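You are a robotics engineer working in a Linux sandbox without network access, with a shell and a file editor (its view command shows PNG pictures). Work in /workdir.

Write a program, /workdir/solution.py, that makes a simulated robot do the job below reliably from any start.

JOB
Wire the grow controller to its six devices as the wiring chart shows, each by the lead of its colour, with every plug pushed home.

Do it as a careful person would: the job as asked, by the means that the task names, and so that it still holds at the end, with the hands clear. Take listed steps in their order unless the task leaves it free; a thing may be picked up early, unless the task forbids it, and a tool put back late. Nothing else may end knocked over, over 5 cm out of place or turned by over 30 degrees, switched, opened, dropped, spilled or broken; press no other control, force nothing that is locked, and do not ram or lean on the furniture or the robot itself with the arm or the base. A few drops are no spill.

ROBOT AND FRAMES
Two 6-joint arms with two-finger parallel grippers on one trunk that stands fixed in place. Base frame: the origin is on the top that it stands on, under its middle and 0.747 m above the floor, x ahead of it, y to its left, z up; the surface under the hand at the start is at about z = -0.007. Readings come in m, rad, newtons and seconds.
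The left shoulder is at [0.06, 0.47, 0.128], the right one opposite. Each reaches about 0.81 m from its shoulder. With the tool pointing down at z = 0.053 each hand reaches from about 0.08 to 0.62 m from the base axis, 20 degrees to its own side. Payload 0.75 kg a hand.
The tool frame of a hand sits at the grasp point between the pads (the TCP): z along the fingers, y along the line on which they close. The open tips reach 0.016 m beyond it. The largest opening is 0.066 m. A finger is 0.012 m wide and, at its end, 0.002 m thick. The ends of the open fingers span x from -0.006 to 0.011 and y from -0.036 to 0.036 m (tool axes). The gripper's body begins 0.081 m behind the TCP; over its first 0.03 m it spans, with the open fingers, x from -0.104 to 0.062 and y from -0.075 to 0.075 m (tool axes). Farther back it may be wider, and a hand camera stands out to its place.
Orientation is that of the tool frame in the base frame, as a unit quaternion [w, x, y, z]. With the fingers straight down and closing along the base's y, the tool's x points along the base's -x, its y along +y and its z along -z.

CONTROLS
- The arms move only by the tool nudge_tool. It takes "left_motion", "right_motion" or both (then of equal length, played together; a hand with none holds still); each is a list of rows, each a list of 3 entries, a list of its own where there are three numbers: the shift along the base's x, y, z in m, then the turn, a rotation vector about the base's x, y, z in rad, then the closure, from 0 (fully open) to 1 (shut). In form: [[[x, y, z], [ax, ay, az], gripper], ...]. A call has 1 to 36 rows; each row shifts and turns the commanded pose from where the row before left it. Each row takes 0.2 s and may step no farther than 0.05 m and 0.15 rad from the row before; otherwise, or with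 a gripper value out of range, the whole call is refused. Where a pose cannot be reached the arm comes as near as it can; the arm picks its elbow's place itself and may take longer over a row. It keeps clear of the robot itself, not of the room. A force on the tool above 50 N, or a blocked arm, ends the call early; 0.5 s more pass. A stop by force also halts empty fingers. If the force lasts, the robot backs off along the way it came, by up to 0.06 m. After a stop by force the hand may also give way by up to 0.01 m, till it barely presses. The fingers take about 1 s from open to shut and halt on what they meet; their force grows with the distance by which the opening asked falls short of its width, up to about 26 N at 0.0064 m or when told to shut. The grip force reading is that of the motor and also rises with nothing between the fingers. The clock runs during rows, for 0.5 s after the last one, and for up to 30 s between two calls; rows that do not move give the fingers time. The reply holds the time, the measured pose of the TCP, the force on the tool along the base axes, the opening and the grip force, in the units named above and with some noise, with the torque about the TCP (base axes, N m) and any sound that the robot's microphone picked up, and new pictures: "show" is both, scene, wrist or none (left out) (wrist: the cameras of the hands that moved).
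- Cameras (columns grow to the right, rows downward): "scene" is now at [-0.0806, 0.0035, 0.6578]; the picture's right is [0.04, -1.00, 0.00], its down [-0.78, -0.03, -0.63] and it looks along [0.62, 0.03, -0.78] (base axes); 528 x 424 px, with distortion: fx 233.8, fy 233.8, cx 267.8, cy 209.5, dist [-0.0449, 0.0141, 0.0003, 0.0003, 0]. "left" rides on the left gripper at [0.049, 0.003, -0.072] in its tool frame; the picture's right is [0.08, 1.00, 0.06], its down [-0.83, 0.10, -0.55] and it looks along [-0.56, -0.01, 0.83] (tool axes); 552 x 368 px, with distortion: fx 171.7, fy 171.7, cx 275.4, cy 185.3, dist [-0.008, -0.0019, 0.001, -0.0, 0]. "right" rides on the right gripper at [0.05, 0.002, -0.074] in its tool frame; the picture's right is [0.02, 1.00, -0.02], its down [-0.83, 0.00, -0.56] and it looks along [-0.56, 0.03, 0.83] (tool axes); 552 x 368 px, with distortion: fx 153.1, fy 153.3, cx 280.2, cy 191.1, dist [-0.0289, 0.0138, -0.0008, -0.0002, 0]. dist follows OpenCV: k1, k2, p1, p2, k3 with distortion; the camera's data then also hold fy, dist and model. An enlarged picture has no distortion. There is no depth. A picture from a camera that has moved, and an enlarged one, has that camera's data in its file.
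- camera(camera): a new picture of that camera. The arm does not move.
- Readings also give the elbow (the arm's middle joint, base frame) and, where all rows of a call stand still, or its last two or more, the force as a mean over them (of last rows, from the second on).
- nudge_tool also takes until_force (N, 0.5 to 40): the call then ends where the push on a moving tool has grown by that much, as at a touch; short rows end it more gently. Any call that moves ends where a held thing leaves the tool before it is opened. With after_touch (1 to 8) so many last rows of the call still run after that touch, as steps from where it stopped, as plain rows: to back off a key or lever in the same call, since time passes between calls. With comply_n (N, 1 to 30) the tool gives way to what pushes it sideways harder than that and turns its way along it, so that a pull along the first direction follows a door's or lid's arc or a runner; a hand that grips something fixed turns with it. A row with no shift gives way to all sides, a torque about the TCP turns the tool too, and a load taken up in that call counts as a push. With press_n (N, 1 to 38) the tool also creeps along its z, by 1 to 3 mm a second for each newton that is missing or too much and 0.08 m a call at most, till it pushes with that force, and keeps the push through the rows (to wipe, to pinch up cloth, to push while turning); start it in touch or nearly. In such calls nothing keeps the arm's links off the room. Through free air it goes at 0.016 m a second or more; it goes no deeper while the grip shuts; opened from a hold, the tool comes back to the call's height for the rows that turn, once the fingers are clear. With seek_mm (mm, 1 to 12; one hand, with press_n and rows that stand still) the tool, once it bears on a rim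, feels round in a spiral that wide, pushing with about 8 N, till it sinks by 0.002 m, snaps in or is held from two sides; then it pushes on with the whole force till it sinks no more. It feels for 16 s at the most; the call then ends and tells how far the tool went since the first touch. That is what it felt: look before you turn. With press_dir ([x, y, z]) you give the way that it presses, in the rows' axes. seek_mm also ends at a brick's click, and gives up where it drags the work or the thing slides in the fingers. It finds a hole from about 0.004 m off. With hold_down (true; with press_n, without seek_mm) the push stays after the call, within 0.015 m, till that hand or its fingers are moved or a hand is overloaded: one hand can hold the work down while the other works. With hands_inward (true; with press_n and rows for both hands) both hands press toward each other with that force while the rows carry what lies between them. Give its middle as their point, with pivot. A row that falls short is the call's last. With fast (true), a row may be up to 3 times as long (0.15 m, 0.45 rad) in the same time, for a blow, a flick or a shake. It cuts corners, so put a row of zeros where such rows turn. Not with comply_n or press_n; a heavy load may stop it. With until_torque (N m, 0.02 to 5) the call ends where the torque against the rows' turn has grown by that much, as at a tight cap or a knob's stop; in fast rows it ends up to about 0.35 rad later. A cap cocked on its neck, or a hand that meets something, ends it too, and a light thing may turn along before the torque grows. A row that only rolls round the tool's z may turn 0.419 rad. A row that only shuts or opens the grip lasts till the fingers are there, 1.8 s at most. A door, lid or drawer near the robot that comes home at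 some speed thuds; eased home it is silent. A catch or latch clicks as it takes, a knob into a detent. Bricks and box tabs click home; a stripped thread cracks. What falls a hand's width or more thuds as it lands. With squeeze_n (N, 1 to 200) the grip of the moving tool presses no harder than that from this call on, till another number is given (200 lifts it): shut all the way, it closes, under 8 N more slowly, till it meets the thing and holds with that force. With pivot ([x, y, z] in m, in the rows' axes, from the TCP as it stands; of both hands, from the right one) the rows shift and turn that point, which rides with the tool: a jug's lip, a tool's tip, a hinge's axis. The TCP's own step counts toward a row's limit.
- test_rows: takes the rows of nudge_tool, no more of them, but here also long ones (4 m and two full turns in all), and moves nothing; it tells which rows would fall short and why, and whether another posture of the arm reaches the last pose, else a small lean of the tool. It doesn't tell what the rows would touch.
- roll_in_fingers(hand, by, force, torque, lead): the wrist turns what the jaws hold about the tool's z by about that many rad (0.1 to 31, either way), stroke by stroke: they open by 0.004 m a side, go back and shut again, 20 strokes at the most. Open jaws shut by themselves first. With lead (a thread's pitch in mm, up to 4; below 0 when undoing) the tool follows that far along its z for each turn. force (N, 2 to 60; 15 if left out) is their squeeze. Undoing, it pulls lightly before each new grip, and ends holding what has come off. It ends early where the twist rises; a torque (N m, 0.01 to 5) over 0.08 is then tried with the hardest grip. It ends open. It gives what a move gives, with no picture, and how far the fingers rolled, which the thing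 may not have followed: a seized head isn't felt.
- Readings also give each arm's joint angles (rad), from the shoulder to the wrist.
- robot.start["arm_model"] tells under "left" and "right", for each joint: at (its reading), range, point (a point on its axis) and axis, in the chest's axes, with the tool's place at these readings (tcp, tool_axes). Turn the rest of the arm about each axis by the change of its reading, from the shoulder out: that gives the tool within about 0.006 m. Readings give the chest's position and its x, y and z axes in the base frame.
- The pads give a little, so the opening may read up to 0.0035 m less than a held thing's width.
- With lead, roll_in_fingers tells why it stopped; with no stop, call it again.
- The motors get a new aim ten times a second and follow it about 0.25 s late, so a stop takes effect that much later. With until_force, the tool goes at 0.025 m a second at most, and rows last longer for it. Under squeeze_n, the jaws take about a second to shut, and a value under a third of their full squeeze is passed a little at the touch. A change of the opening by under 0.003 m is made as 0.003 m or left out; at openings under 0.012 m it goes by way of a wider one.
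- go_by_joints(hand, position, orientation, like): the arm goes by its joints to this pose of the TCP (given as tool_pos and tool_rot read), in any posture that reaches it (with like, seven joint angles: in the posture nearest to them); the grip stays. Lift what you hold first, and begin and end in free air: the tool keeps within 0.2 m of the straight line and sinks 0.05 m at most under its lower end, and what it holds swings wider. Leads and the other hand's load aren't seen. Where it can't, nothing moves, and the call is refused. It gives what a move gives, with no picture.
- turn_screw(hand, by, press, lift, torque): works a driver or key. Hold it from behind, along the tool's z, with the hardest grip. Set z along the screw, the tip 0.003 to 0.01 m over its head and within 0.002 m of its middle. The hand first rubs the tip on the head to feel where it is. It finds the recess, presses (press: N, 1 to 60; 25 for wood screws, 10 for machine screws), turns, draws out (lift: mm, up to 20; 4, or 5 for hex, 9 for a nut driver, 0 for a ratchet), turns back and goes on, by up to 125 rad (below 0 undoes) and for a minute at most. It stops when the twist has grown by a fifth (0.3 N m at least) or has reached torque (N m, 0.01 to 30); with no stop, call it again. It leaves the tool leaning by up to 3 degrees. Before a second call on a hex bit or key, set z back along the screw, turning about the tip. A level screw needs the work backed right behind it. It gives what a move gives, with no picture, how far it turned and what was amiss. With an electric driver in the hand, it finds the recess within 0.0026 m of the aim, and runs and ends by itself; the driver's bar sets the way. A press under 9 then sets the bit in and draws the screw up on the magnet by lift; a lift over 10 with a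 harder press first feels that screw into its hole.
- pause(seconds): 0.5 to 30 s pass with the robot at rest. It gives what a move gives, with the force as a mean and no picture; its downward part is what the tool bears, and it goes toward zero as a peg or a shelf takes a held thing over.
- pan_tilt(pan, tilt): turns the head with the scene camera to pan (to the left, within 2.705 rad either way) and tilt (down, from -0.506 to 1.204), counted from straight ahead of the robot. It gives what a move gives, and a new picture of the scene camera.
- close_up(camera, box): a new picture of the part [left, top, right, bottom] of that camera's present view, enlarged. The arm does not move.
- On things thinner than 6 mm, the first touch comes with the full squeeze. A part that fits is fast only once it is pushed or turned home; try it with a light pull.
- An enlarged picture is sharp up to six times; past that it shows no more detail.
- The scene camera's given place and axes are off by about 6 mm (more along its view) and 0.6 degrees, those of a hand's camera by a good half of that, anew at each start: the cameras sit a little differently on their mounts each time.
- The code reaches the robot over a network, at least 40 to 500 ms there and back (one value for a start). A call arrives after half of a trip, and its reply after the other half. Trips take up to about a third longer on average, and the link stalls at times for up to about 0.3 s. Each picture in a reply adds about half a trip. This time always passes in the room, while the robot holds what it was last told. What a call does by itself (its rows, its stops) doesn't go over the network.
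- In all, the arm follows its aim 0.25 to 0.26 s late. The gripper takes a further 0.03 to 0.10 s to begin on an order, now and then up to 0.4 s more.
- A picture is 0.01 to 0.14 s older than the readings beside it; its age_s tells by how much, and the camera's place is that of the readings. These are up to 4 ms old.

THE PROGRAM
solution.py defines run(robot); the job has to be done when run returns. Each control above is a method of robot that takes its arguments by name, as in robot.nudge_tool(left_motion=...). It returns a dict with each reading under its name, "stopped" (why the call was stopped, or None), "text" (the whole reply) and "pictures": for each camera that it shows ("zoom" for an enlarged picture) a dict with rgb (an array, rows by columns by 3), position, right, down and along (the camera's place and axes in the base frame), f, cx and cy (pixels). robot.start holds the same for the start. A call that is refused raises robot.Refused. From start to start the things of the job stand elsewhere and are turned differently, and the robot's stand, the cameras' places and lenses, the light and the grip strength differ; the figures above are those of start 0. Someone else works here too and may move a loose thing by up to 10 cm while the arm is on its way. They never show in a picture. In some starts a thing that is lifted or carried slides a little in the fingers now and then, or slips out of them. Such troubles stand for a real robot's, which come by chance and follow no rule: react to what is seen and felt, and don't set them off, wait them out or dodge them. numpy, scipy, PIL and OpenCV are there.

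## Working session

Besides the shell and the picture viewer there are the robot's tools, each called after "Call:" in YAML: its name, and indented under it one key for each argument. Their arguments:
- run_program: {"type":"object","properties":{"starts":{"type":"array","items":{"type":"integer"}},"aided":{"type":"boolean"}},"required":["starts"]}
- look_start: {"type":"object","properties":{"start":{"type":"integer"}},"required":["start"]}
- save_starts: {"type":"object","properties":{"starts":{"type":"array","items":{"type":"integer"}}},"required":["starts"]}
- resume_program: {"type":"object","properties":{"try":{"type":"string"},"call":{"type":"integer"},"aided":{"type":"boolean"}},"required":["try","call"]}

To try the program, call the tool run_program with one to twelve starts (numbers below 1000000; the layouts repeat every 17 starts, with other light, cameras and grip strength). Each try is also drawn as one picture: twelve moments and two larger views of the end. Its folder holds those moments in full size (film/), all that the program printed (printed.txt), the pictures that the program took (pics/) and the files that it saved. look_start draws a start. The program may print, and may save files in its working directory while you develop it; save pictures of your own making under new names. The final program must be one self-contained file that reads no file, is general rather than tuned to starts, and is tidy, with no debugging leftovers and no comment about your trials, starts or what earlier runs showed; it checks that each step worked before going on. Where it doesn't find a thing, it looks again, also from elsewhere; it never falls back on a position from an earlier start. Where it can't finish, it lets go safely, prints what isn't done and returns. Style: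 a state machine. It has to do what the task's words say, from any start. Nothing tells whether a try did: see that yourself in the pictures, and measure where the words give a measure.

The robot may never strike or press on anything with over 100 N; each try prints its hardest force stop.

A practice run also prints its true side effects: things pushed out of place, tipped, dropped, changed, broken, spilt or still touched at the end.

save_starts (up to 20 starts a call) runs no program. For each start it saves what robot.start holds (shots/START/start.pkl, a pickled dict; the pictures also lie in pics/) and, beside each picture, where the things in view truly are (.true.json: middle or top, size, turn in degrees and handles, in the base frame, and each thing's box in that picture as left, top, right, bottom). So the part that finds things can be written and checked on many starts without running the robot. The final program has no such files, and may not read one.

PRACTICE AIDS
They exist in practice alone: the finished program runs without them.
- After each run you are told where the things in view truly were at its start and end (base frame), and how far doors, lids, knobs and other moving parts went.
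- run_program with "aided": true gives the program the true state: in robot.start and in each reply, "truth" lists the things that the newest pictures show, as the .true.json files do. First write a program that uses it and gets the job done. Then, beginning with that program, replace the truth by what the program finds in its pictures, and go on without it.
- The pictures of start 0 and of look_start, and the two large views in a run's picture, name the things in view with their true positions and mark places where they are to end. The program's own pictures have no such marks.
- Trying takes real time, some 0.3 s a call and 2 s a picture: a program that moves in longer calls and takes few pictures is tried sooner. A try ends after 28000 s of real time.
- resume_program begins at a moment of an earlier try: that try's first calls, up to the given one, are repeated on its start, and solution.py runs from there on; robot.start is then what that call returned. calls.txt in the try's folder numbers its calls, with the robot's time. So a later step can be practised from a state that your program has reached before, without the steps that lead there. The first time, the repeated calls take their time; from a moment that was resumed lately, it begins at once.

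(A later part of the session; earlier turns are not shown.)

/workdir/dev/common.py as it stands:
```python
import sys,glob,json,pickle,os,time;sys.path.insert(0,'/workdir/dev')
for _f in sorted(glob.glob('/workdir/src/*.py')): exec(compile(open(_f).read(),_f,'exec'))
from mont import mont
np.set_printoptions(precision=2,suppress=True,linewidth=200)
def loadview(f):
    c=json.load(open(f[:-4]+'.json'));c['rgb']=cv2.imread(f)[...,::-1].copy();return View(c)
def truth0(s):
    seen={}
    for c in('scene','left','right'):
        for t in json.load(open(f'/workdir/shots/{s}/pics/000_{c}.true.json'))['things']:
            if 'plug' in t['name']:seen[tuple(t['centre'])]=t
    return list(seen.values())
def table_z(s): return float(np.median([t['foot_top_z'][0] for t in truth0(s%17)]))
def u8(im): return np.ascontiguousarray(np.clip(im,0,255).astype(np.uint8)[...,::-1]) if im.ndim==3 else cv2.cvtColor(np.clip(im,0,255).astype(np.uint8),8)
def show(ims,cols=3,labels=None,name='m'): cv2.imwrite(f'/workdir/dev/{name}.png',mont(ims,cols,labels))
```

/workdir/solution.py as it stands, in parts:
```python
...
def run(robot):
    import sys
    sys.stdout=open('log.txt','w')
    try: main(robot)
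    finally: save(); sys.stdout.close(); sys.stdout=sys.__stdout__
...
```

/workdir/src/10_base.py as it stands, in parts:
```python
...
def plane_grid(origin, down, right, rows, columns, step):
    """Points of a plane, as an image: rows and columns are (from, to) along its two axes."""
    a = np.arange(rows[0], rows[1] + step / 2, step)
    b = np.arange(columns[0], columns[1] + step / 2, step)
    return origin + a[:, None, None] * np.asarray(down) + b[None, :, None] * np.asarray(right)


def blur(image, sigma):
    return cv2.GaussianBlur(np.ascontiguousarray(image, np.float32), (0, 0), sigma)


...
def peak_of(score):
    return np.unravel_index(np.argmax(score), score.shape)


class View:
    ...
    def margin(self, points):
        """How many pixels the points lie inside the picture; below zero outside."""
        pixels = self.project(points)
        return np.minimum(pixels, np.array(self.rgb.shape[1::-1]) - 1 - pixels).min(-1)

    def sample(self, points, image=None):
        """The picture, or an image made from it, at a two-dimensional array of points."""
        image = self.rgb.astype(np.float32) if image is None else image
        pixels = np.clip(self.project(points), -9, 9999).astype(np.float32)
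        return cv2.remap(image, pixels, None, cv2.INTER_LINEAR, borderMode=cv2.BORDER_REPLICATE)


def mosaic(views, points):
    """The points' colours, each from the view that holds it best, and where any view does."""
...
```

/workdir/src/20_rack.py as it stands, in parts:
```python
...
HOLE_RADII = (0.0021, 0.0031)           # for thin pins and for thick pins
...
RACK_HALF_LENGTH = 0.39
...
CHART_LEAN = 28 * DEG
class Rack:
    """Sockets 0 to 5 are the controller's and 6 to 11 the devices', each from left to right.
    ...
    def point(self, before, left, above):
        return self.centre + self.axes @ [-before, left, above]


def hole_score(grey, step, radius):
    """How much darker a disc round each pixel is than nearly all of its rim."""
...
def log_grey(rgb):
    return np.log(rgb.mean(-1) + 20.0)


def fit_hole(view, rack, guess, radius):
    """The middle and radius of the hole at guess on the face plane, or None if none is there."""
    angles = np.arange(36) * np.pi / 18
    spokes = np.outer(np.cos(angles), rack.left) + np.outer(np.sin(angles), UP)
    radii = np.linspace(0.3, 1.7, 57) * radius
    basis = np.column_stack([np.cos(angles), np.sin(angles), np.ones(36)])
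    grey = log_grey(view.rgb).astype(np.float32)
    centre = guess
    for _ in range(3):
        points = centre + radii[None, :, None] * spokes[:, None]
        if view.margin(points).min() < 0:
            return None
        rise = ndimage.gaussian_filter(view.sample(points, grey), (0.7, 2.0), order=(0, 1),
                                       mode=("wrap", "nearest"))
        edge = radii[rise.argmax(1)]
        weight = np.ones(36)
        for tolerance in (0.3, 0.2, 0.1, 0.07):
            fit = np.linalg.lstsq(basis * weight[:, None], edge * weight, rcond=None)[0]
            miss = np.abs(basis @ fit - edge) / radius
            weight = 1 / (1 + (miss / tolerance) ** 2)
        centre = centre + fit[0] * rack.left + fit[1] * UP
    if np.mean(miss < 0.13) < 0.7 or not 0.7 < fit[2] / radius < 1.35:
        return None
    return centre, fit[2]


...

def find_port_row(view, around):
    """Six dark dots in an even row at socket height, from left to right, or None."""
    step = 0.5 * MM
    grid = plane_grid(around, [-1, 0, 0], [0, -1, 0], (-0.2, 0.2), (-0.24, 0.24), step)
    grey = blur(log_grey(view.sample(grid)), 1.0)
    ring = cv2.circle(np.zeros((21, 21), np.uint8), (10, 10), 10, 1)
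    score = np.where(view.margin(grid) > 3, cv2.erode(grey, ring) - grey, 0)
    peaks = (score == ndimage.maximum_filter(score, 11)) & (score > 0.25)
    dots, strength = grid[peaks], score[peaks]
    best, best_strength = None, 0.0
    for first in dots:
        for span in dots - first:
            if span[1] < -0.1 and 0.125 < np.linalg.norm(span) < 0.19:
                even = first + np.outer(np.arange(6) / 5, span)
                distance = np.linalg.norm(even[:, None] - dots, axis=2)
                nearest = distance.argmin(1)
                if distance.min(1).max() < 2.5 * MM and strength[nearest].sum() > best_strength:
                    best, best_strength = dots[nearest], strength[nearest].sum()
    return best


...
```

```bash
cd /workdir; cat dev/base0.py dev/kin0.py; cat solution.py; cat dev/mont.py dev/plot.py
```

```text
import numpy as np, pickle, time, cv2
from scipy.spatial.transform import Rotation as Rot
def q2R(q): return Rot.from_quat([q[1],q[2],q[3],q[0]]).as_matrix()
DOWN=np.diag([-1.,1,-1])
def toolR(yaw,tilt,roll=0): return (Rot.from_euler('z',yaw)*Rot.from_euler('x',roll)*Rot.from_euler('y',-tilt)).as_matrix()@DOWN
LOG=[]
class Arm:
    def __init__(s,robot,side,r=None):
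        s.robot=robot;s.side=side;r=r or robot.start;s.r=r
        s.p=np.array(r[side+'_tool_pos']);s.R=q2R(r[side+'_tool_rot']);s.g=0
    def pos(s): return np.array(s.r[s.side+'_tool_pos'])
    def rot(s): return q2R(s.r[s.side+'_tool_rot'])
    def move(s,p=None,R=None,g=None,step=0.03,n=None,hold=0,tag='',**kw):
        p=s.p if p is None else np.array(p,float);R=s.R if R is None else R
        if g is not None:s.g=g
        rv=Rot.from_matrix(R@s.R.T).as_rotvec();d=p-s.p
        n=n or int(max(1,np.ceil(np.linalg.norm(d)/step),np.ceil(np.linalg.norm(rv)/0.14)))
        rows=[[list(d/n),list(rv/n),s.g]]*n+[[[0,0,0],[0,0,0],s.g]]*hold
        t=time.time()
        s.r=s.robot.nudge_tool(**{s.side+'_motion':rows},**kw)
        s.p=p;s.R=R
        s.show(tag+' %.1fs'%(time.time()-t))
        LOG.append((tag,s.side,s.r))
        return s.r
    def show(s,tag):
        r=s.r;k=s.side
        print(tag,'t',r['time'],'pos',r[k+'_tool_pos'],'err',np.round(1000*(s.pos()-s.p),1),np.round(np.degrees(Rot.from_matrix(s.rot()@s.R.T).as_rotvec()),1),'F',r[k+'_wrist_force'],'w',r[k+'_grip_width'],r[k+'_finger_force'],r['stopped'] or '')
    def zoom(s,tag,pt=(0,0,0),half=0.25,cam=None):
        c=s.robot.start['pictures'][s.side];st=s.robot.start
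        P=np.array(st[s.side+'_tool_pos'])+q2R(st[s.side+'_tool_rot'])@np.array(pt)-c['position']
        z=P@c['along'];u=c['cx']+c['f']*(P@c['right'])/z;v=c['cy']+c['f']*(P@c['down'])/z
        h=half*c['f']
        r=s.robot.close_up(camera=s.side,box=[u-1.5*h,v-h,u+1.5*h,v+h])
        LOG.append((tag,s.side,dict(s.r,**{'pictures':r['pictures'],'keys':list(r.keys()),'truth':r.get('truth')})))
        return r
def plugs(r,col): 
    t=r['truth']; t=t['things'] if isinstance(t,dict) else t
    return [x for x in t if x['name']==col+' plug']
def save(): pickle.dump(LOG,open('log.pkl','wb'))
JJ=[0,1,3,4,5,6]
class Kin:
    def __init__(s,m,chest):
        s.ax=np.array(m['axis'])[JJ];s.ax/=np.linalg.norm(s.ax,axis=1)[:,None];s.pt=np.array(m['point'])[JJ]+chest;s.at=np.array(m['at'])[JJ]
        s.tcp=np.array(m['tcp'])+chest;s.R0=Rot.from_matrix(np.array(m['tool_axes']).T).as_matrix()
    def fk(s,q):
        R=np.eye(3);t=np.zeros(3);pts=[];axs=[]
        for j,Rj in enumerate(Rot.from_rotvec(s.ax*(q-s.at)[:,None]).as_matrix()):
            p=s.pt[j];pts.append(R@p+t);axs.append(R@s.ax[j]);t=R@(p-Rj@p)+t;R=R@Rj
        p=R@s.tcp+t;axs=np.array(axs)
        return p,R@s.R0,np.vstack([np.cross(axs,p-np.array(pts)).T,axs.T])
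    def ik(s,p,R,q):
        q=q.copy()
        for _ in range(50):
            a,b,J=s.fk(q);e=np.r_[p-a,Rot.from_matrix(R@b.T).as_rotvec()]
            if np.abs(e).max()<1e-7:break
            q+=np.clip(np.linalg.solve(J,e),-.3,.3)
        return q
import numpy as np, pickle, time, cv2
from scipy.spatial.transform import Rotation as Rot
def q2R(q): return Rot.from_quat([q[1],q[2],q[3],q[0]]).as_matrix()
DOWN=np.diag([-1.,1,-1])
def toolR(yaw,tilt,roll=0): return (Rot.from_euler('z',yaw)*Rot.from_euler('x',roll)*Rot.from_euler('y',-tilt)).as_matrix()@DOWN
LOG=[]
class Arm:
    def __init__(s,robot,side,r=None):
        s.robot=robot;s.side=side;r=r or robot.start;s.r=r
        s.p=np.array(r[side+'_tool_pos']);s.R=q2R(r[side+'_tool_rot']);s.g=0
    def pos(s): return np.array(s.r[s.side+'_tool_pos'])
    def rot(s): return q2R(s.r[s.side+'_tool_rot'])
    def move(s,p=None,R=None,g=None,step=0.03,n=None,hold=0,tag='',**kw):
        p=s.p if p is None else np.array(p,float);R=s.R if R is None else R
        if g is not None:s.g=g
        rv=Rot.from_matrix(R@s.R.T).as_rotvec();d=p-s.p
        n=n or int(max(1,np.ceil(np.linalg.norm(d)/step),np.ceil(np.linalg.norm(rv)/0.14)))
        rows=[[list(d/n),list(rv/n),s.g]]*n+[[[0,0,0],[0,0,0],s.g]]*hold
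        t=time.time()
        s.r=s.robot.nudge_tool(**{s.side+'_motion':rows},**kw)
        s.p=p;s.R=R
        s.show(tag+' %.1fs'%(time.time()-t))
        LOG.append((tag,s.side,s.r))
        return s.r
    def show(s,tag):
        r=s.r;k=s.side
        print(tag,'t',r['time'],'pos',r[k+'_tool_pos'],'err',np.round(1000*(s.pos()-s.p),1),np.round(np.degrees(Rot.from_matrix(s.rot()@s.R.T).as_rotvec()),1),'F',r[k+'_wrist_force'],'w',r[k+'_grip_width'],r[k+'_finger_force'],r['stopped'] or '')
    def zoom(s,tag,pt=(0,0,0),half=0.25,cam=None):
        c=s.robot.start['pictures'][s.side];st=s.robot.start
        P=np.array(st[s.side+'_tool_pos'])+q2R(st[s.side+'_tool_rot'])@np.array(pt)-c['position']
        z=P@c['along'];u=c['cx']+c['f']*(P@c['right'])/z;v=c['cy']+c['f']*(P@c['down'])/z
        h=half*c['f']
        r=s.robot.close_up(camera=s.side,box=[u-1.5*h,v-h,u+1.5*h,v+h])
        LOG.append((tag,s.side,dict(s.r,**{'pictures':r['pictures'],'keys':list(r.keys()),'truth':r.get('truth')})))
        return r
def plugs(r,col): 
    t=r['truth']; t=t['things'] if isinstance(t,dict) else t
    return [x for x in t if x['name']==col+' plug']
def save(): pickle.dump(LOG,open('log.pkl','wb'))
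JJ=[0,1,3,4,5,6]
class Kin:
    def __init__(s,m,chest):
        s.ax=np.array(m['axis'])[JJ];s.ax/=np.linalg.norm(s.ax,axis=1)[:,None];s.pt=np.array(m['point'])[JJ]+chest;s.at=np.array(m['at'])[JJ]
        s.tcp=np.array(m['tcp'])+chest;s.R0=Rot.from_matrix(np.array(m['tool_axes']).T).as_matrix()
    def fk(s,q):
        R=np.eye(3);t=np.zeros(3);pts=[];axs=[]
        for j,Rj in enumerate(Rot.from_rotvec(s.ax*(q-s.at)[:,None]).as_matrix()):
            p=s.pt[j];pts.append(R@p+t);axs.append(R@s.ax[j]);t=R@(p-Rj@p)+t;R=R@Rj
        p=R@s.tcp+t;axs=np.array(axs)
        return p,R@s.R0,np.vstack([np.cross(axs,p-np.array(pts)).T,axs.T])
    def ik(s,p,R,q):
        q=q.copy()
        for _ in range(50):
            a,b,J=s.fk(q);e=np.r_[p-a,Rot.from_matrix(R@b.T).as_rotvec()]
            if np.abs(e).max()<1e-7:break
            q+=np.clip(np.linalg.solve(J,e),-.3,.3)
        return q
def run(robot):
    import sys
    sys.stdout=open('log.txt','w')
    try: main(robot)
    finally: save(); sys.stdout.close(); sys.stdout=sys.__stdout__
def main(robot):
    L=Arm(robot,'left');R=Arm(robot,'right')
    R.move([0.30,-0.37,0.28],tag='park')
    K=Kin(robot.start['arm_model']['left'],np.array([0,0,0.128]))
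    L.move([0.38,0.12,0.07],toolR(0,np.radians(20)))
    q0=K.ik(L.p,L.R,np.array(L.r['left_joint angles'])[JJ])
    def go(q,tag,**kw):
        p,Rr,_=K.fk(q);r=L.move(p,Rr,tag=tag,**kw);r['cmd']=q.copy()
    for j in range(6):
        st=[0.005,0.005,0.008,0.012,0.012,0.012][j]
        for k in list(range(1,7))+list(range(5,-7,-1))+list(range(-5,1)):
            q=q0.copy();q[j]+=k*st;go(q,'j%d'%j)
    for k in range(6): go(q0,'still',show='wrist')
    for k in range(3):
        r=robot.pause(seconds=3);r['cmd']=q0;LOG.append(('pause','left',r))
    for k in range(40):
        p,Rr,_=K.fk(q0);go(K.ik(p+[0.0005*k,0,0],Rr,q0),'x')
import sys,cv2,numpy as np
def mont(ims,cols=3,labels=None):
    h=max(i.shape[0] for i in ims);w=max(i.shape[1] for i in ims)
    rows=(len(ims)+cols-1)//cols
    g=np.zeros((rows*h,cols*w,3),np.uint8)
    for k,i in enumerate(ims):
        r,c=divmod(k,cols); g[r*h:r*h+i.shape[0],c*w:c*w+i.shape[1]]=i
        if labels: cv2.putText(g,str(labels[k]),(c*w+3,r*h+14),0,0.5,(255,0,255),1)
    return g
if __name__=='__main__':
    out,cols=sys.argv[1],int(sys.argv[2]); fs=sys.argv[3:]
    cv2.imwrite(out,mont([cv2.imread(f) for f in fs],cols,[f.split('/')[-1][:-4] for f in fs]))
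import cv2,numpy as np
COL=[(200,0,0),(0,140,0),(0,0,220),(0,140,200),(160,0,160),(100,100,100)]
def plot(series,title='',w=500,h=280):
    im=np.full((h,w,3),255,np.uint8)
    X=np.concatenate([s[0] for s in series]);Y=np.concatenate([s[1] for s in series])
    x0,x1,y0,y1=X.min(),X.max()+1e-9,Y.min(),Y.max()+1e-9
    for t in np.linspace(0,1,5):
        y=int(h-20-t*(h-40));cv2.line(im,(45,y),(w-10,y),(225,225,225));cv2.putText(im,'%.3g'%(y0+t*(y1-y0)),(0,y+3),0,0.35,(0,0,0))
        x=int(45+t*(w-55));cv2.line(im,(x,20),(x,h-20),(225,225,225));cv2.putText(im,'%.3g'%(x0+t*(x1-x0)),(x-15,h-5),0,0.35,(0,0,0))
    for k,(x,y) in enumerate(series):
        P=np.c_[45+(np.array(x)-x0)/(x1-x0)*(w-55),h-20-(np.array(y)-y0)/(y1-y0)*(h-40)].astype(np.int32)
        cv2.polylines(im,[P],False,COL[k%6],1,cv2.LINE_AA)
        for p in P:cv2.circle(im,tuple(map(int,p)),2,COL[k%6],-1)
    cv2.putText(im,title,(50,13),0,0.45,(0,0,0));return im
```

View /workdir/start0/pics/000_scene.png

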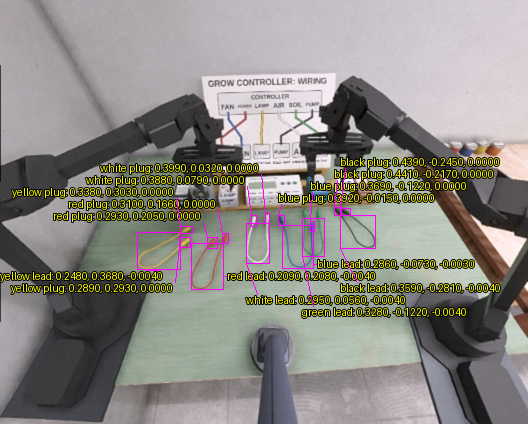

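```bash
cd /workdir; python - <<'E'
import re
s=open('src/20_rack.py').read()
s=s.replace('''def find_port_row(view, around):''','''def find_port_row(views, around):''')
s=s.replace('''    grey = blur(log_grey(view.sample(grid)), 1.0)
    ring''','''    top, seen = mosaic(views, grid)
    grey = blur(log_grey(top), 1.0)
    ring''')
s=s.replace("np.where(view.margin(grid) > 3, cv2.erode(grey, ring) - grey, 0)","np.where(seen, cv2.erode(grey, ring) - grey, 0)")
open('src/20_rack.py','w').write(s)
E
cat > dev/t_rack2.py <<'E'
from common import *
strips=[]
for s in range(17):
    d=glob.glob(f'runs/00[67]_start{s}')[0];V=[loadview(f) for f in sorted(glob.glob(d+'/pics/00[3-9]_zoom.png'))]
    row=find_port_row(V,np.array([.38,0,table_z(s)+.034]))
    views=V[4:]+(V[:2] if s in(12,5,3,10) else [])
    stride = np.polyfit(np.arange(6), row, 1)[0]
    shape = np.r_[row.mean(0), np.arctan2(stride[0], -stride[1]), np.linalg.norm(stride)]
    rack = Rack(np.r_[shape, np.zeros(18)])
    step = 0.3 * MM
    grid = plane_grid(rack.centre, -UP, -rack.left, (-0.011, 0.012),(-RACK_HALF_LENGTH, RACK_HALF_LENGTH), step)
    front, seen = mosaic(views, grid)
    score = np.max([hole_score(log_grey(front), step, radius) for radius in HOLE_RADII], axis=0)
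    local = rack.local(grid)
    score[~seen | (np.abs(local[..., 2] + MM) > 6 * MM)] = 0
    im=u8(front);out=[]
    for side in (1, -1):
        free = np.where(side * local[..., 1] > 3.8 * rack.pitch, score, 0)
        for _ in range(3):
            pk=peak_of(free);v=max(views,key=lambda v:v.margin(grid[pk]))
            out.append((int(local[pk][1]*1000),round(float(free.max()),2),[bool(fit_hole(v,rack,grid[pk],r)) for r in HOLE_RADII].count(True)))
            cv2.circle(im,(int(pk[1]),int(pk[0])),25,(255,0,255),2)
            free[np.abs(local[..., 1] - local[pk][1]) < 0.05] = 0
    print(s,sorted(out),[[bool(fit_hole(max(views,key=lambda v:v.margin(p)),rack,p,r)) for r in HOLE_RADII].count(True) for p in rack.sockets[:6]]);strips.append(cv2.resize(im,None,fx=.6,fy=.6,interpolation=cv2.INTER_AREA))
show(strips,1,list(range(17)))
E
python dev/t_rack2.py
```

```text
0 [(-327, 0.56, 1), (-247, 1.06, 1), (-161, 0.68, 2), (161, 0.91, 2), (248, 0.82, 2), (328, 0.63, 2)] [2, 2, 2, 1, 1, 2]
1 [(-330, 0.73, 1), (-249, 1.24, 1), (-162, 0.65, 1), (163, 0.64, 1), (251, 0.69, 1), (332, 0.56, 2)] [1, 1, 1, 1, 1, 1]
2 [(-321, 0.57, 1), (-242, 1.16, 1), (-158, 0.71, 1), (159, 0.7, 1), (244, 0.61, 1), (316, 0.01, 0)] [1, 1, 1, 1, 1, 1]
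3 [(-305, 0.01, 0), (-245, 0.82, 1), (-160, 0.63, 2), (160, 0.78, 1), (247, 0.65, 2), (327, 0.44, 2)] [2, 2, 2, 0, 0, 2]
4 [(158, 0.85, 1), (244, 0.76, 2), (322, 0.59, 1), (389, 0.0, 0), (389, 0.0, 0), (389, 0.0, 0)] [1, 1, 1, 1, 1, 0]
5 [(-304, 0.01, 0), (-245, 1.34, 1), (-160, 0.82, 2), (161, 0.76, 1), (247, 0.93, 1), (327, 0.59, 2)] [1, 1, 1, 1, 1, 1]
6 [(163, 0.62, 1), (250, 0.53, 1), (332, 0.48, 2), (390, 0.0, 0), (390, 0.0, 0), (390, 0.0, 0)] [1, 1, 1, 1, 1, 0]
7 [(-312, 0.02, 0), (-244, 1.19, 1), (-159, 0.59, 2), (159, 0.76, 1), (244, 0.67, 2), (323, 0.52, 2)] [1, 1, 1, 1, 1, 1]
8 [(-330, 0.62, 1), (-249, 1.27, 2), (-163, 0.61, 1), (164, 0.57, 1), (251, 0.65, 1), (333, 0.55, 1)] [1, 1, 1, 1, 0, 1]
9 [(-329, 0.56, 1), (-248, 1.23, 1), (-162, 0.66, 2), (161, 0.82, 2), (248, 0.77, 2), (329, 0.48, 2)] [1, 1, 1, 1, 1, 1]
10 [(-318, 0.01, 0), (-249, 0.8, 0), (-162, 0.56, 2), (162, 0.81, 2), (249, 0.57, 2), (330, 0.5, 2)] [1, 1, 2, 0, 0, 2]
11 [(-331, 0.54, 1), (-250, 1.0, 1), (-162, 0.8, 2), (163, 0.79, 2), (251, 0.52, 2), (390, 0.0, 0)] [1, 1, 1, 1, 1, 1]
12 [(-242, 1.35, 1), (-158, 0.72, 2), (158, 0.71, 1), (243, 0.79, 2), (323, 0.54, 1), (390, 0.0, 0)] [1, 1, 1, 1, 1, 1]
13 [(-333, 0.56, 1), (-251, 1.07, 1), (-163, 0.55, 1), (162, 0.71, 1), (217, 0.0, 0), (390, 0.0, 0)] [1, 1, 1, 1, 1, 1]
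14 [(-321, 0.62, 1), (-243, 1.09, 0), (-158, 0.65, 2), (157, 0.83, 1), (242, 0.8, 2), (389, 0.0, 0)] [2, 2, 2, 1, 1, 2]
15 [(-321, 0.52, 1), (-243, 1.05, 1), (-159, 0.68, 2), (159, 0.86, 2), (246, 0.73, 2), (325, 0.45, 2)] [2, 2, 2, 1, 1, 2]
16 [(-330, 0.75, 1), (-249, 1.33, 1), (-162, 0.75, 1), (164, 0.71, 1), (251, 0.71, 1), (308, 0.01, 0)] [1, 1, 1, 1, 1, 1]
```

```bash
cd /workdir; cat > dev/t_rack3.py <<'E'
from common import *
ims=[]
for s in (3,8,10,14,1):
    d=glob.glob(f'runs/00[67]_start{s}')[0];V=[loadview(f) for f in sorted(glob.glob(d+'/pics/00[3-9]_zoom.png'))]
    row=find_port_row(V,np.array([.38,0,table_z(s)+.034]))
    views=V[4:]+(V[:2] if s in(12,5,3,10) else [])
    stride = np.polyfit(np.arange(6), row, 1)[0]
    shape = np.r_[row.mean(0), np.arctan2(stride[0], -stride[1]), np.linalg.norm(stride)]
    rack = Rack(np.r_[shape, np.zeros(18)])
    for p in list(rack.sockets[1:5])+[rack.point(0,-.246,-.001),rack.point(0,.327,0)]:
        v=max(views,key=lambda v:v.margin(p))
        im=u8(v.sample(plane_grid(p,-UP,-rack.left,(-.008,.008),(-.008,.008),.0001)));cv2.putText(im,'%d f%d'%(s,v.f),(2,12),0,.4,(0,0,255));ims.append(im)
show(ims,6)
E
python dev/t_rack3.py
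```

```text
(no output)
```

View /workdir/dev/m.png

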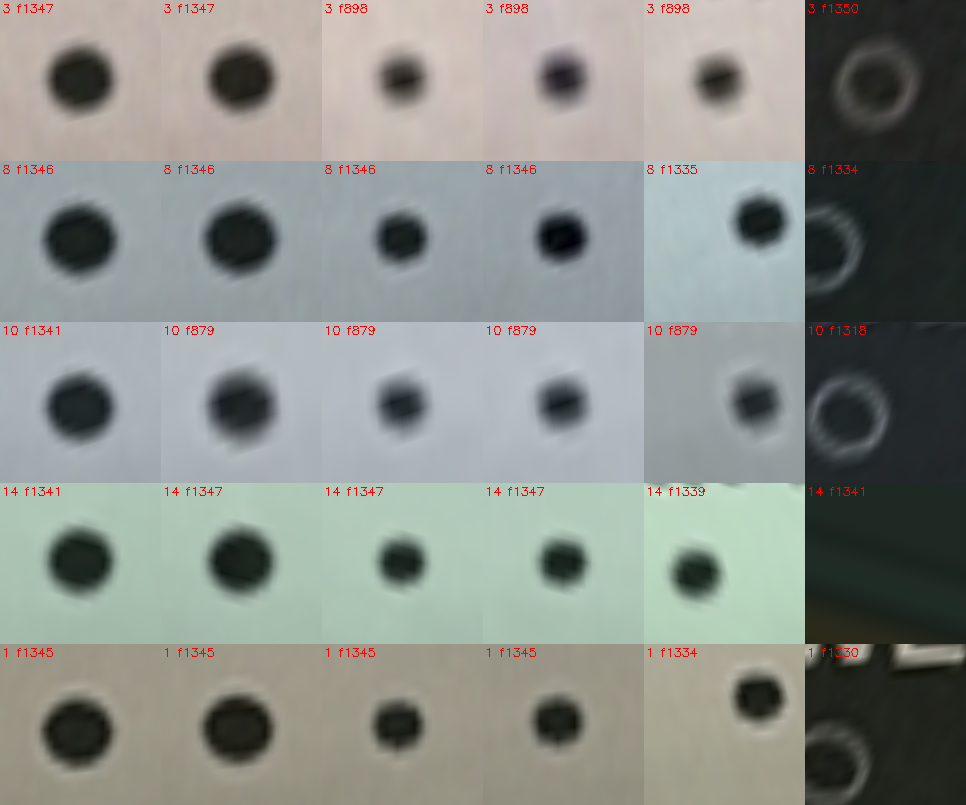

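```bash
cd /workdir; python - <<'E'
s=open('src/20_rack.py').read()
s=s.replace("    grey = log_grey(view.rgb).astype(np.float32)\n","    grey = view.rgb.mean(-1, dtype=np.float32)\n")
open('src/20_rack.py','w').write(s)
E
python dev/t_rack2.py | awk '{print $1, $(NF-5),$(NF-4),$(NF-3),$(NF-2),$(NF-1),$NF}' | tr '\n' ';'
cat > dev/t_rack.py <<'E'
from common import *
R={};charts=[];tops=[]
for s in range(17):
    d=glob.glob(f'runs/00[67]_start{s}')[0];V=[loadview(f) for f in sorted(glob.glob(d+'/pics/00[3-9]_zoom.png'))]
    row=find_port_row(V,np.array([.38,0,table_z(s)+.034]))
    stride = np.polyfit(np.arange(6), row, 1)[0]
    rack=Rack(np.r_[row.mean(0), np.arctan2(stride[0], -stride[1]), np.linalg.norm(stride),np.ravel([[0,y,0] for y in(.33,.25,.162,-.162,-.25,-.33)])]);R[s]=rack
    up=np.cos(CHART_LEAN)*UP+np.sin(CHART_LEAN)*rack.inward
    charts.append(u8(loadview(d+'/pics/011_zoom.png').sample(plane_grid(rack.point(-.135,0,.06),-up,-rack.left,(-.30,.04),(-.26,.26),.0016))))
    v=loadview(d+'/pics/002_scene.png');G=plane_grid(rack.point(0,0,-.034),-rack.inward,-rack.left,(-.35,.45),(-.8,0),.004)
    im=u8(v.sample(G));im[:,::25]=(0,0,255);tops.append(im)
pickle.dump({s:r.shape for s,r in R.items()},open('dev/racks.pkl','wb'))
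show(charts[:15],5,list(R));show(tops,6,list(R),'m2')
st=pickle.load(open('shots/0/start.pkl','rb'))
np.set_printoptions(precision=4)
for k,v in st['arm_model']['left'].items():print(k,np.array(v).tolist())
print({k:(v if k!='rgb' else 0) for k,v in st['pictures']['left'].items()})
E
python dev/t_rack.py
```

```text
0 [1, 1, 1, 1, 1, 1];1 [1, 1, 1, 2, 2, 1];2 [1, 1, 1, 2, 2, 1];3 [1, 1, 1, 1, 1, 1];4 [1, 1, 1, 2, 2, 0];5 [1, 1, 1, 2, 2, 1];6 [1, 1, 1, 2, 2, 0];7 [1, 1, 1, 2, 2, 1];8 [1, 1, 1, 2, 2, 1];9 [1, 1, 1, 2, 2, 1];10 [1, 1, 1, 2, 1, 1];11 [1, 1, 1, 2, 2, 1];12 [1, 1, 1, 2, 2, 1];13 [1, 1, 1, 2, 2, 1];14 [1, 1, 1, 1, 1, 1];15 [1, 1, 1, 1, 1, 1];16 [1, 1, 1, 2, 2, 1];at [0.88104, 0.1672, 0.0, 1.32034, -0.00017, 1.66714, 0.88034]
range [[-3.05433, 3.05433], [-1.81514, 1.22173], [0.0, 0.0], [0.03491, 3.10669], [-3.05433, 3.05433], [-1.8326, 2.19911], [-3.05433, 3.05433]]
point [[0.06, 0.47, -0.048], [0.06, 0.47, 0.0], [0.06, 0.47, 0.0], [0.1291, 0.3862, 0.2859], [0.256, 0.2325, 0.3026], [0.3194, 0.1556, 0.3109], [0.3185, 0.1567, 0.2062]]
axis [[0.0, 0.0, -1.0], [0.7714, 0.6364, 0.0], [0.0, 0.0, 0.0], [0.7714, 0.6364, 0.0], [-0.6342, 0.7687, -0.0832], [0.7714, 0.6364, 0.0002], [0.0082, -0.0102, 0.9999]]
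slides [False, False, False, False, False, False, False]
tcp [0.3178, 0.1576, 0.1112]
tool_axes [[-1.0, -0.0002, 0.0074], [-0.0001, 0.9999, 0.0102], [-0.0074, 0.0102, -0.9999]]
{'position': array([0.27  , 0.1607, 0.312 ]), 'right': array([-0.0756,  0.9958, -0.0511]), 'down': array([0.8317, 0.0913, 0.5476]), 'along': array([ 0.55  , -0.0012, -0.8352]), 'f': 171.7, 'cx': 275.4, 'cy': 185.3, 'fy': 171.7, 'dist': array([-0.008 , -0.0019,  0.001 , -0.    ,  0.    ]), 'model': 'radial', 'age_s': 0.04, 'rgb': 0}
```

View /workdir/dev/m.png

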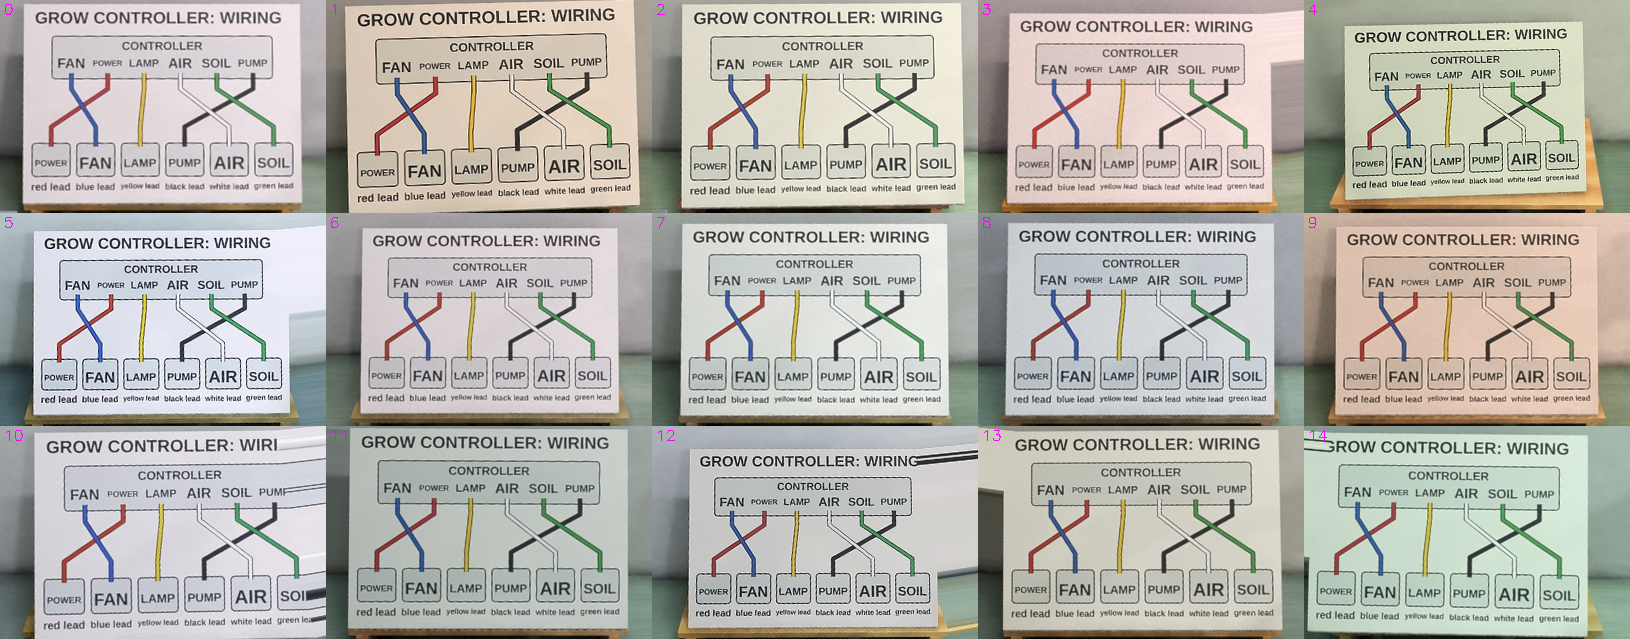

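```bash
cd /workdir; cat > src/25_chart.py <<'E'
INKS = {"red": (0.75, 0.2, 0.2), "blue": (0.22, 0.35, 0.72), "yellow": (0.92, 0.78, 0.2),
        "green": (0.28, 0.62, 0.3), "black": (0.2, 0.2, 0.2), "white": (0.95, 0.95, 0.95)}


def chart_grid(rack, step):
    upward = np.cos(CHART_LEAN) * UP + np.sin(CHART_LEAN) * rack.inward
    foot = rack.point(-CHART_FOOT[0], 0, CHART_FOOT[1])
    return plane_grid(foot, -upward, -rack.left, (-0.25, -0.01), (-0.23, 0.23), step)


def lines_across(strip, step):
    """The colours and columns of the six lines that cross a strip of the chart, or None."""
    profile = strip.mean(0)
    paper = ndimage.median_filter(profile, (int(0.03 / step), 1))
    profile = profile / paper
    inked = (profile.min(1) < 0.86) & (np.abs(np.log(paper)).max(1) < 0.25)
    labels, _ = ndimage.label(ndimage.binary_closing(inked, np.ones(int(0.009 / step))))
    runs = [run for (run,) in ndimage.find_objects(labels)
            if 0.005 < (run.stop - run.start) * step < 0.017]
    if len(runs) != 6:
        return None
    columns = [(run.start + run.stop - 1) // 2 for run in runs]
    distance = np.linalg.norm(profile[columns, None] - list(INKS.values()), axis=2)
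    return [list(INKS)[k] for k in linear_sum_assignment(distance ** 2)[1]], columns


def read_chart(view, rack):
    """For each lead's colour, its socket on the controller and its device's socket, or None."""
    step = 0.5 * MM
    sheet = view.sample(chart_grid(rack, step)) + 1
    middle = sheet[:, sheet.shape[1] // 6:-sheet.shape[1] // 6]
    sheet /= np.percentile(middle, 70, axis=(0, 1))
    coloured = np.ptp(middle, axis=2) > 0.3
    labels, _ = ndimage.label(coloured.sum(1) * step > 0.008)
    if not labels.any():
        return None
    rows = np.flatnonzero(labels == np.argmax(np.bincount(labels)[1:]) + 1)
    near, far = int(3 * MM / step), int(9 * MM / step)
    for inset in range(0, far, 2):
        top = lines_across(sheet[rows[near + inset:far + inset]], step)
        bottom = lines_across(sheet[rows[-far - inset:-near - inset]], step)
        if top and bottom:
            return {colour: (top[0].index(colour), 6 + bottom[0].index(colour)) for colour in INKS}
    return None


E
cat > dev/t_chart.py <<'E'
from common import *
R=pickle.load(open('dev/racks.pkl','rb'))
for s in range(17):
    d=glob.glob(f'runs/00[67]_start{s}')[0]
    print(s,read_chart(loadview(d+'/pics/011_zoom.png'),Rack(R[s])))
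E
python dev/t_chart.py
```

```text
0 {'red': (1, 6), 'blue': (0, 7), 'yellow': (2, 8), 'green': (4, 11), 'black': (5, 9), 'white': (3, 10)}
1 None
2 {'red': (1, 6), 'blue': (0, 7), 'yellow': (2, 8), 'green': (4, 11), 'black': (5, 9), 'white': (3, 10)}
3 {'red': (1, 6), 'blue': (0, 7), 'yellow': (2, 8), 'green': (4, 11), 'black': (5, 9), 'white': (3, 10)}
4 {'red': (1, 6), 'blue': (0, 7), 'yellow': (2, 8), 'green': (4, 11), 'black': (5, 9), 'white': (3, 10)}
5 {'red': (1, 6), 'blue': (0, 7), 'yellow': (2, 8), 'green': (4, 11), 'black': (5, 9), 'white': (3, 10)}
6 {'red': (1, 6), 'blue': (0, 7), 'yellow': (2, 8), 'green': (4, 11), 'black': (5, 9), 'white': (3, 10)}
7 {'red': (1, 6), 'blue': (0, 7), 'yellow': (2, 8), 'green': (4, 11), 'black': (5, 9), 'white': (3, 10)}
8 {'red': (1, 6), 'blue': (0, 7), 'yellow': (2, 8), 'green': (4, 11), 'black': (5, 9), 'white': (3, 10)}
9 {'red': (1, 6), 'blue': (0, 7), 'yellow': (2, 8), 'green': (4, 11), 'black': (5, 9), 'white': (3, 10)}
10 {'red': (1, 6), 'blue': (0, 7), 'yellow': (2, 8), 'green': (4, 11), 'black': (5, 9), 'white': (3, 10)}
11 {'red': (1, 6), 'blue': (0, 7), 'yellow': (2, 8), 'green': (4, 11), 'black': (5, 9), 'white': (3, 10)}
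12 {'red': (1, 6), 'blue': (0, 7), 'yellow': (2, 8), 'green': (4, 11), 'black': (5, 9), 'white': (3, 10)}
13 {'red': (1, 6), 'blue': (0, 7), 'yellow': (2, 8), 'green': (4, 11), 'black': (5, 9), 'white': (3, 10)}
14 {'red': (1, 6), 'blue': (0, 7), 'yellow': (2, 8), 'green': (4, 11), 'black': (5, 9), 'white': (3, 10)}
15 {'red': (1, 6), 'blue': (0, 7), 'yellow': (2, 8), 'green': (4, 11), 'black': (5, 9), 'white': (3, 10)}
16 {'red': (1, 6), 'blue': (0, 7), 'yellow': (2, 8), 'green': (4, 11), 'black': (5, 9), 'white': (3, 10)}
```

View /workdir/dev/m2.png

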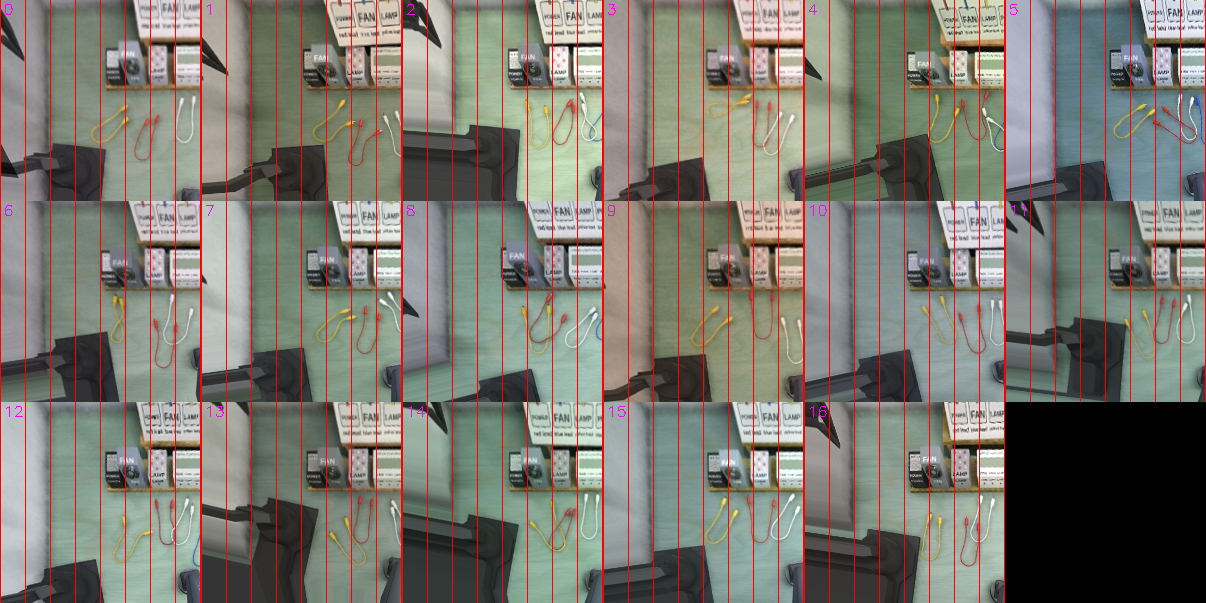

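```bash
cd /workdir; cat > /tmp/a.py <<'E'
import sys;sys.path.insert(0,'dev')
from common import *
R=pickle.load(open('dev/racks.pkl','rb'))
s=1;d=glob.glob(f'runs/00[67]_start{s}')[0];view=loadview(d+'/pics/011_zoom.png');rack=Rack(R[s])
step = 0.5 * MM
sheet = view.sample(chart_grid(rack, step)) + 1
middle = sheet[:, sheet.shape[1] // 6:-sheet.shape[1] // 6]
sheet /= np.percentile(middle, 70, axis=(0, 1))
coloured = np.ptp(middle, axis=2) > 0.3
labels, _ = ndimage.label(coloured.sum(1) * step > 0.008)
rows = np.flatnonzero(labels == np.argmax(np.bincount(labels)[1:]) + 1);print(rows[[0,-1]],sheet.shape)
for strip in (sheet[rows[6:18]],sheet[rows[-18:-6]]):
    profile = strip.mean(0)
    paper = ndimage.median_filter(profile, (int(0.03 / step), 1))
    profile = profile / paper
    inked = (profile.min(1) < 0.86) & (np.abs(np.log(paper)).max(1) < 0.25)
    labels, _ = ndimage.label(ndimage.binary_closing(inked, np.ones(int(0.009 / step))))
    print([(r.start,r.stop-r.start,round(float(profile[r].min()),2)) for (r,) in ndimage.find_objects(labels)])
E
python /tmp/a.py
```

```text
[142 385] (481, 921, 3)
[(97, 7, 0.32), (157, 19, 0.15), (280, 18, 0.18), (402, 19, 0.08), (539, 4, 0.46), (662, 1, 0.63), (766, 17, 0.27)]
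[(94, 18, 0.14), (245, 18, 0.22), (611, 5, 0.59), (636, 7, 0.47), (690, 19, 0.51), (759, 28, 0.27), (839, 15, 0.72), (906, 6, 0.16)]
```

```bash
cd /workdir; python - <<'E'
s=open('src/25_chart.py').read()
i=s.index("    coloured = np.ptp")
s=s[:i]+'''    labels, _ = ndimage.label((np.ptp(middle, axis=2) > 0.3).sum(1) * step > 0.008)
    if not labels.any():
        return None
    rows = np.flatnonzero(labels == np.argmax(np.bincount(labels)[1:]) + 1)
    orders = []
    for end in (rows, rows[::-1]):
        strips = (sheet[end[k:k + 6]] for k in range(4, len(end) // 5, 2))
        orders.append(next(filter(None, (lines_across(strip, step) for strip in strips)), None))
    if not all(orders):
        return None
    return {colour: (orders[0].index(colour), 6 + orders[1].index(colour)) for colour in INKS}


'''
s=s.replace('''    return [list(INKS)[k] for k in linear_sum_assignment(distance ** 2)[1]], columns''','''    lines, inks = linear_sum_assignment(distance ** 2)
    return [list(INKS)[k] for k in inks] if distance[lines, inks].max() < 0.4 else None''')
s=s.replace("The colours and columns of the six lines that cross a strip of the chart, or None.","The colours of the six lines that cross a strip of the chart, from the left, or None.")
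open('src/25_chart.py','w').write(s)
E
python dev/t_chart.py | cut -d' ' -f2- | sort | uniq -c; cat dev/fing2.py; cat dev/fit.py
```

```text
     17 {'red': (1, 6), 'blue': (0, 7), 'yellow': (2, 8), 'green': (4, 11), 'black': (5, 9), 'white': (3, 10)}
import sys,pickle;sys.path.insert(0,'dev')
exec(open('dev/base0.py').read());exec(open('src/10_base.py').read())
from mont import mont
np.set_printoptions(precision=2,suppress=True,linewidth=200)
def outline(w,g):
    wd,sf,t,c=g;segs=[]
    for sg in(1,-1):
        N=np.array([.009,sg*w/2,.0155]);F=N-[wd,0,0];O=N+[0,sg*t,0]
        ss=[(F+np.array([-sf,0,-1])*.022,F),(F,N),(O,O+np.array([.28,sg*c,-1])*.018)]
        segs+=[(a,b) if sg>0 else (b,a) for a,b in ss]
    return np.array(segs)
def score(v,gray,segs,shifts,gap):
    T=np.linspace(.08,.92,10)[:,None,None];P=(segs[:,0]*(1-T)+segs[:,1]*T).reshape(-1,3)
    e=v.project(segs);d=unit(e[:,1]-e[:,0]);n=np.tile(np.c_[-d[:,1],d[:,0]],(10,1))
    uv=v.project(P[None]-shifts[:,None])
    g=lambda x:ndimage.map_coordinates(gray,[x[...,1],x[...,0]],order=1,mode='nearest')
    return np.tanh(g(uv-gap*n)-g(uv+gap*n)).mean(1)
D=[]
for s in range(9,17):
    for t,sd,r in pickle.load(open(f'runs/007_start{s}/log.pkl','rb')):
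        w=r[sd+'_grip_width']
        if t!='fingers' or w<0.01:continue
        v=View(r['pictures']['zoom']);R=q2R(r[sd+'_tool_rot']);v.place=R.T@(v.place-r[sd+'_tool_pos']);v.axes=R.T@v.axes
        D.append((v,w,np.log(v.rgb.max(2)+15.)))
g=np.array([.010,.12,.001,.5]);S=[]
grid=np.mgrid[-12:13,-9:10,-12:13].reshape(3,-1).T*MM
for v,w,gr in D:
    sc=score(v,blur(gr,3),outline(w,g),grid,5);S.append(grid[sc.argmax()])
B=[blur(gr,1.2) for v,w,gr in D]
for it in range(6):
    for k,(v,w,gr) in enumerate(D):
        S[k]=minimize(lambda x:-score(v,B[k],outline(w,g),x[None]*MM,1.5)[0],S[k]/MM,method='Nelder-Mead',options=dict(initial_simplex=S[k]/MM+np.r_[np.zeros((1,3)),.7*np.eye(3)],xatol=.01,fatol=1e-4)).x*MM
    r=minimize(lambda x:-np.mean([score(v,B[k],outline(w,x*g),S[k][None],1.5)[0] for k,(v,w,gr) in enumerate(D)]),np.ones(4),method='Nelder-Mead');g=g*r.x;print(g*[1000,1,1000,1],r.fun)
S=np.array(S);print(np.c_[S.reshape(-1,6)/MM,np.array([score(v,B[k],outline(w,g),S[k][None],1.5)[0] for k,(v,w,gr) in enumerate(D)]).reshape(-1,2)]);print(S.mean(0)/MM,S.std(0)/MM)
import pickle,sys,numpy as np
from scipy.spatial.transform import Rotation as Rot
from scipy.optimize import least_squares
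np.set_printoptions(precision=2,suppress=True,linewidth=200)
J=[0,1,3,4,5,6]
def fk(m,q):
    R=np.eye(3);t=np.zeros(3);pts=[];axs=[]
    for j in J:
        a=np.array(m['axis'][j]);a/=np.linalg.norm(a);p=np.array(m['point'][j])+[0,0,0.128]
        pts.append(R@p+t);axs.append(R@a)
        Rj=Rot.from_rotvec(a*(q[j]-m['at'][j])).as_matrix();t=R@(p-Rj@p)+t;R=R@Rj
    return R@(np.array(m['tcp'])+[0,0,0.128])+t,R@np.array(m['tool_axes']).T,np.array(pts),np.array(axs)
def grav(p,R,pts,axs):
    coms=[(1,(pts[1]+pts[2])/2,1.2),(2,(pts[2]+pts[3])/2,0.8),(3,(pts[3]+pts[4])/2,0.4),(5,p-0.11*R[:,2],0.9)]
    return np.array([sum(axs[j]@np.cross(c-pts[j],[0,0,-9.81*m]) for k,c,m in coms if k>=j) for j in range(6)])
for s in (11,9,10,14,16):
    L,R0,P0,obs,R,P,X,e=pickle.load(open(f'runs/007_start{s}/sfm.pkl','rb'))
    am=pickle.load(open(f'shots/{s}/start.pkl','rb'))['arm_model']
    good=[i for i in range(len(L)) if ((obs[:,0]==i)&(e<0.6)).sum()>=35 and np.median(e[obs[:,0]==i])<0.3]
    K={i:fk(am[L[i][0]],L[i][1][L[i][0]+'_joint angles']) for i in good}
    G={i:grav(*K[i]) for i in good}
    if s==11: print('fk err',np.abs([1000*(K[i][0]-L[i][1][L[i][0]+'_tool_pos']) for i in good]).max(0))
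    for name,sig in (('offs',[.05]*6+[1e-6]*4+[.006]*3+[.003]*3+[1e-6]*6),('offs+sag',[.05]*6+[.02,.02,.05,.05]+[.006]*3+[.003]*3+[1e-6]*6),('offs+sag+base',[.05]*6+[.02,.02,.05,.05]+[.006]*3+[.003]*3+[.01]*3+[.003]*3)):
        sig=np.array(sig);n=len(sig)
        def res(x,full=False):
            out=[];g=x[2*n:]*0.03;Rg=Rot.from_rotvec(g[:3]).as_matrix()
            for i in good:
                y=(x[:n] if L[i][0]=='left' else x[n:2*n])*sig
                p,Rt,pts,axs=K[i];dq=y[:6].copy();dq[1:5]+=y[6:10]*G[i][1:5]
                w=dq@axs+Rt@y[10:13]+y[16:19];v=dq@np.cross(axs,P0[i]-pts)+Rt@y[13:16]+y[19:22]+np.cross(y[16:19],P0[i]-pts[0])
                out.append(np.r_[np.degrees(Rot.from_matrix(Rg@R[i]@R0[i].T).as_rotvec()-w),1000*((1+g[6])*Rg@P[i]+g[3:6]-P0[i]-v)])
            out=np.array(out)
            return out if full else np.r_[(out/[.07,.07,.07,.3,.3,.3]).ravel(),x]
        r=least_squares(res,np.zeros(2*n+7),loss='soft_l1',f_scale=2)
        o=res(r.x,True);print(s,name,len(good),'mad',1.5*np.median(np.abs(o),0),'max',np.abs(o).max(0))
        if name=='offs+sag':
            for k in (0,1):y=r.x[k*n:k*n+n]*sig;print('   off',np.degrees(y[:6]),'sag',np.degrees(y[6:10]),'cam',np.degrees(y[10:13]),1000*y[13:16])
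```

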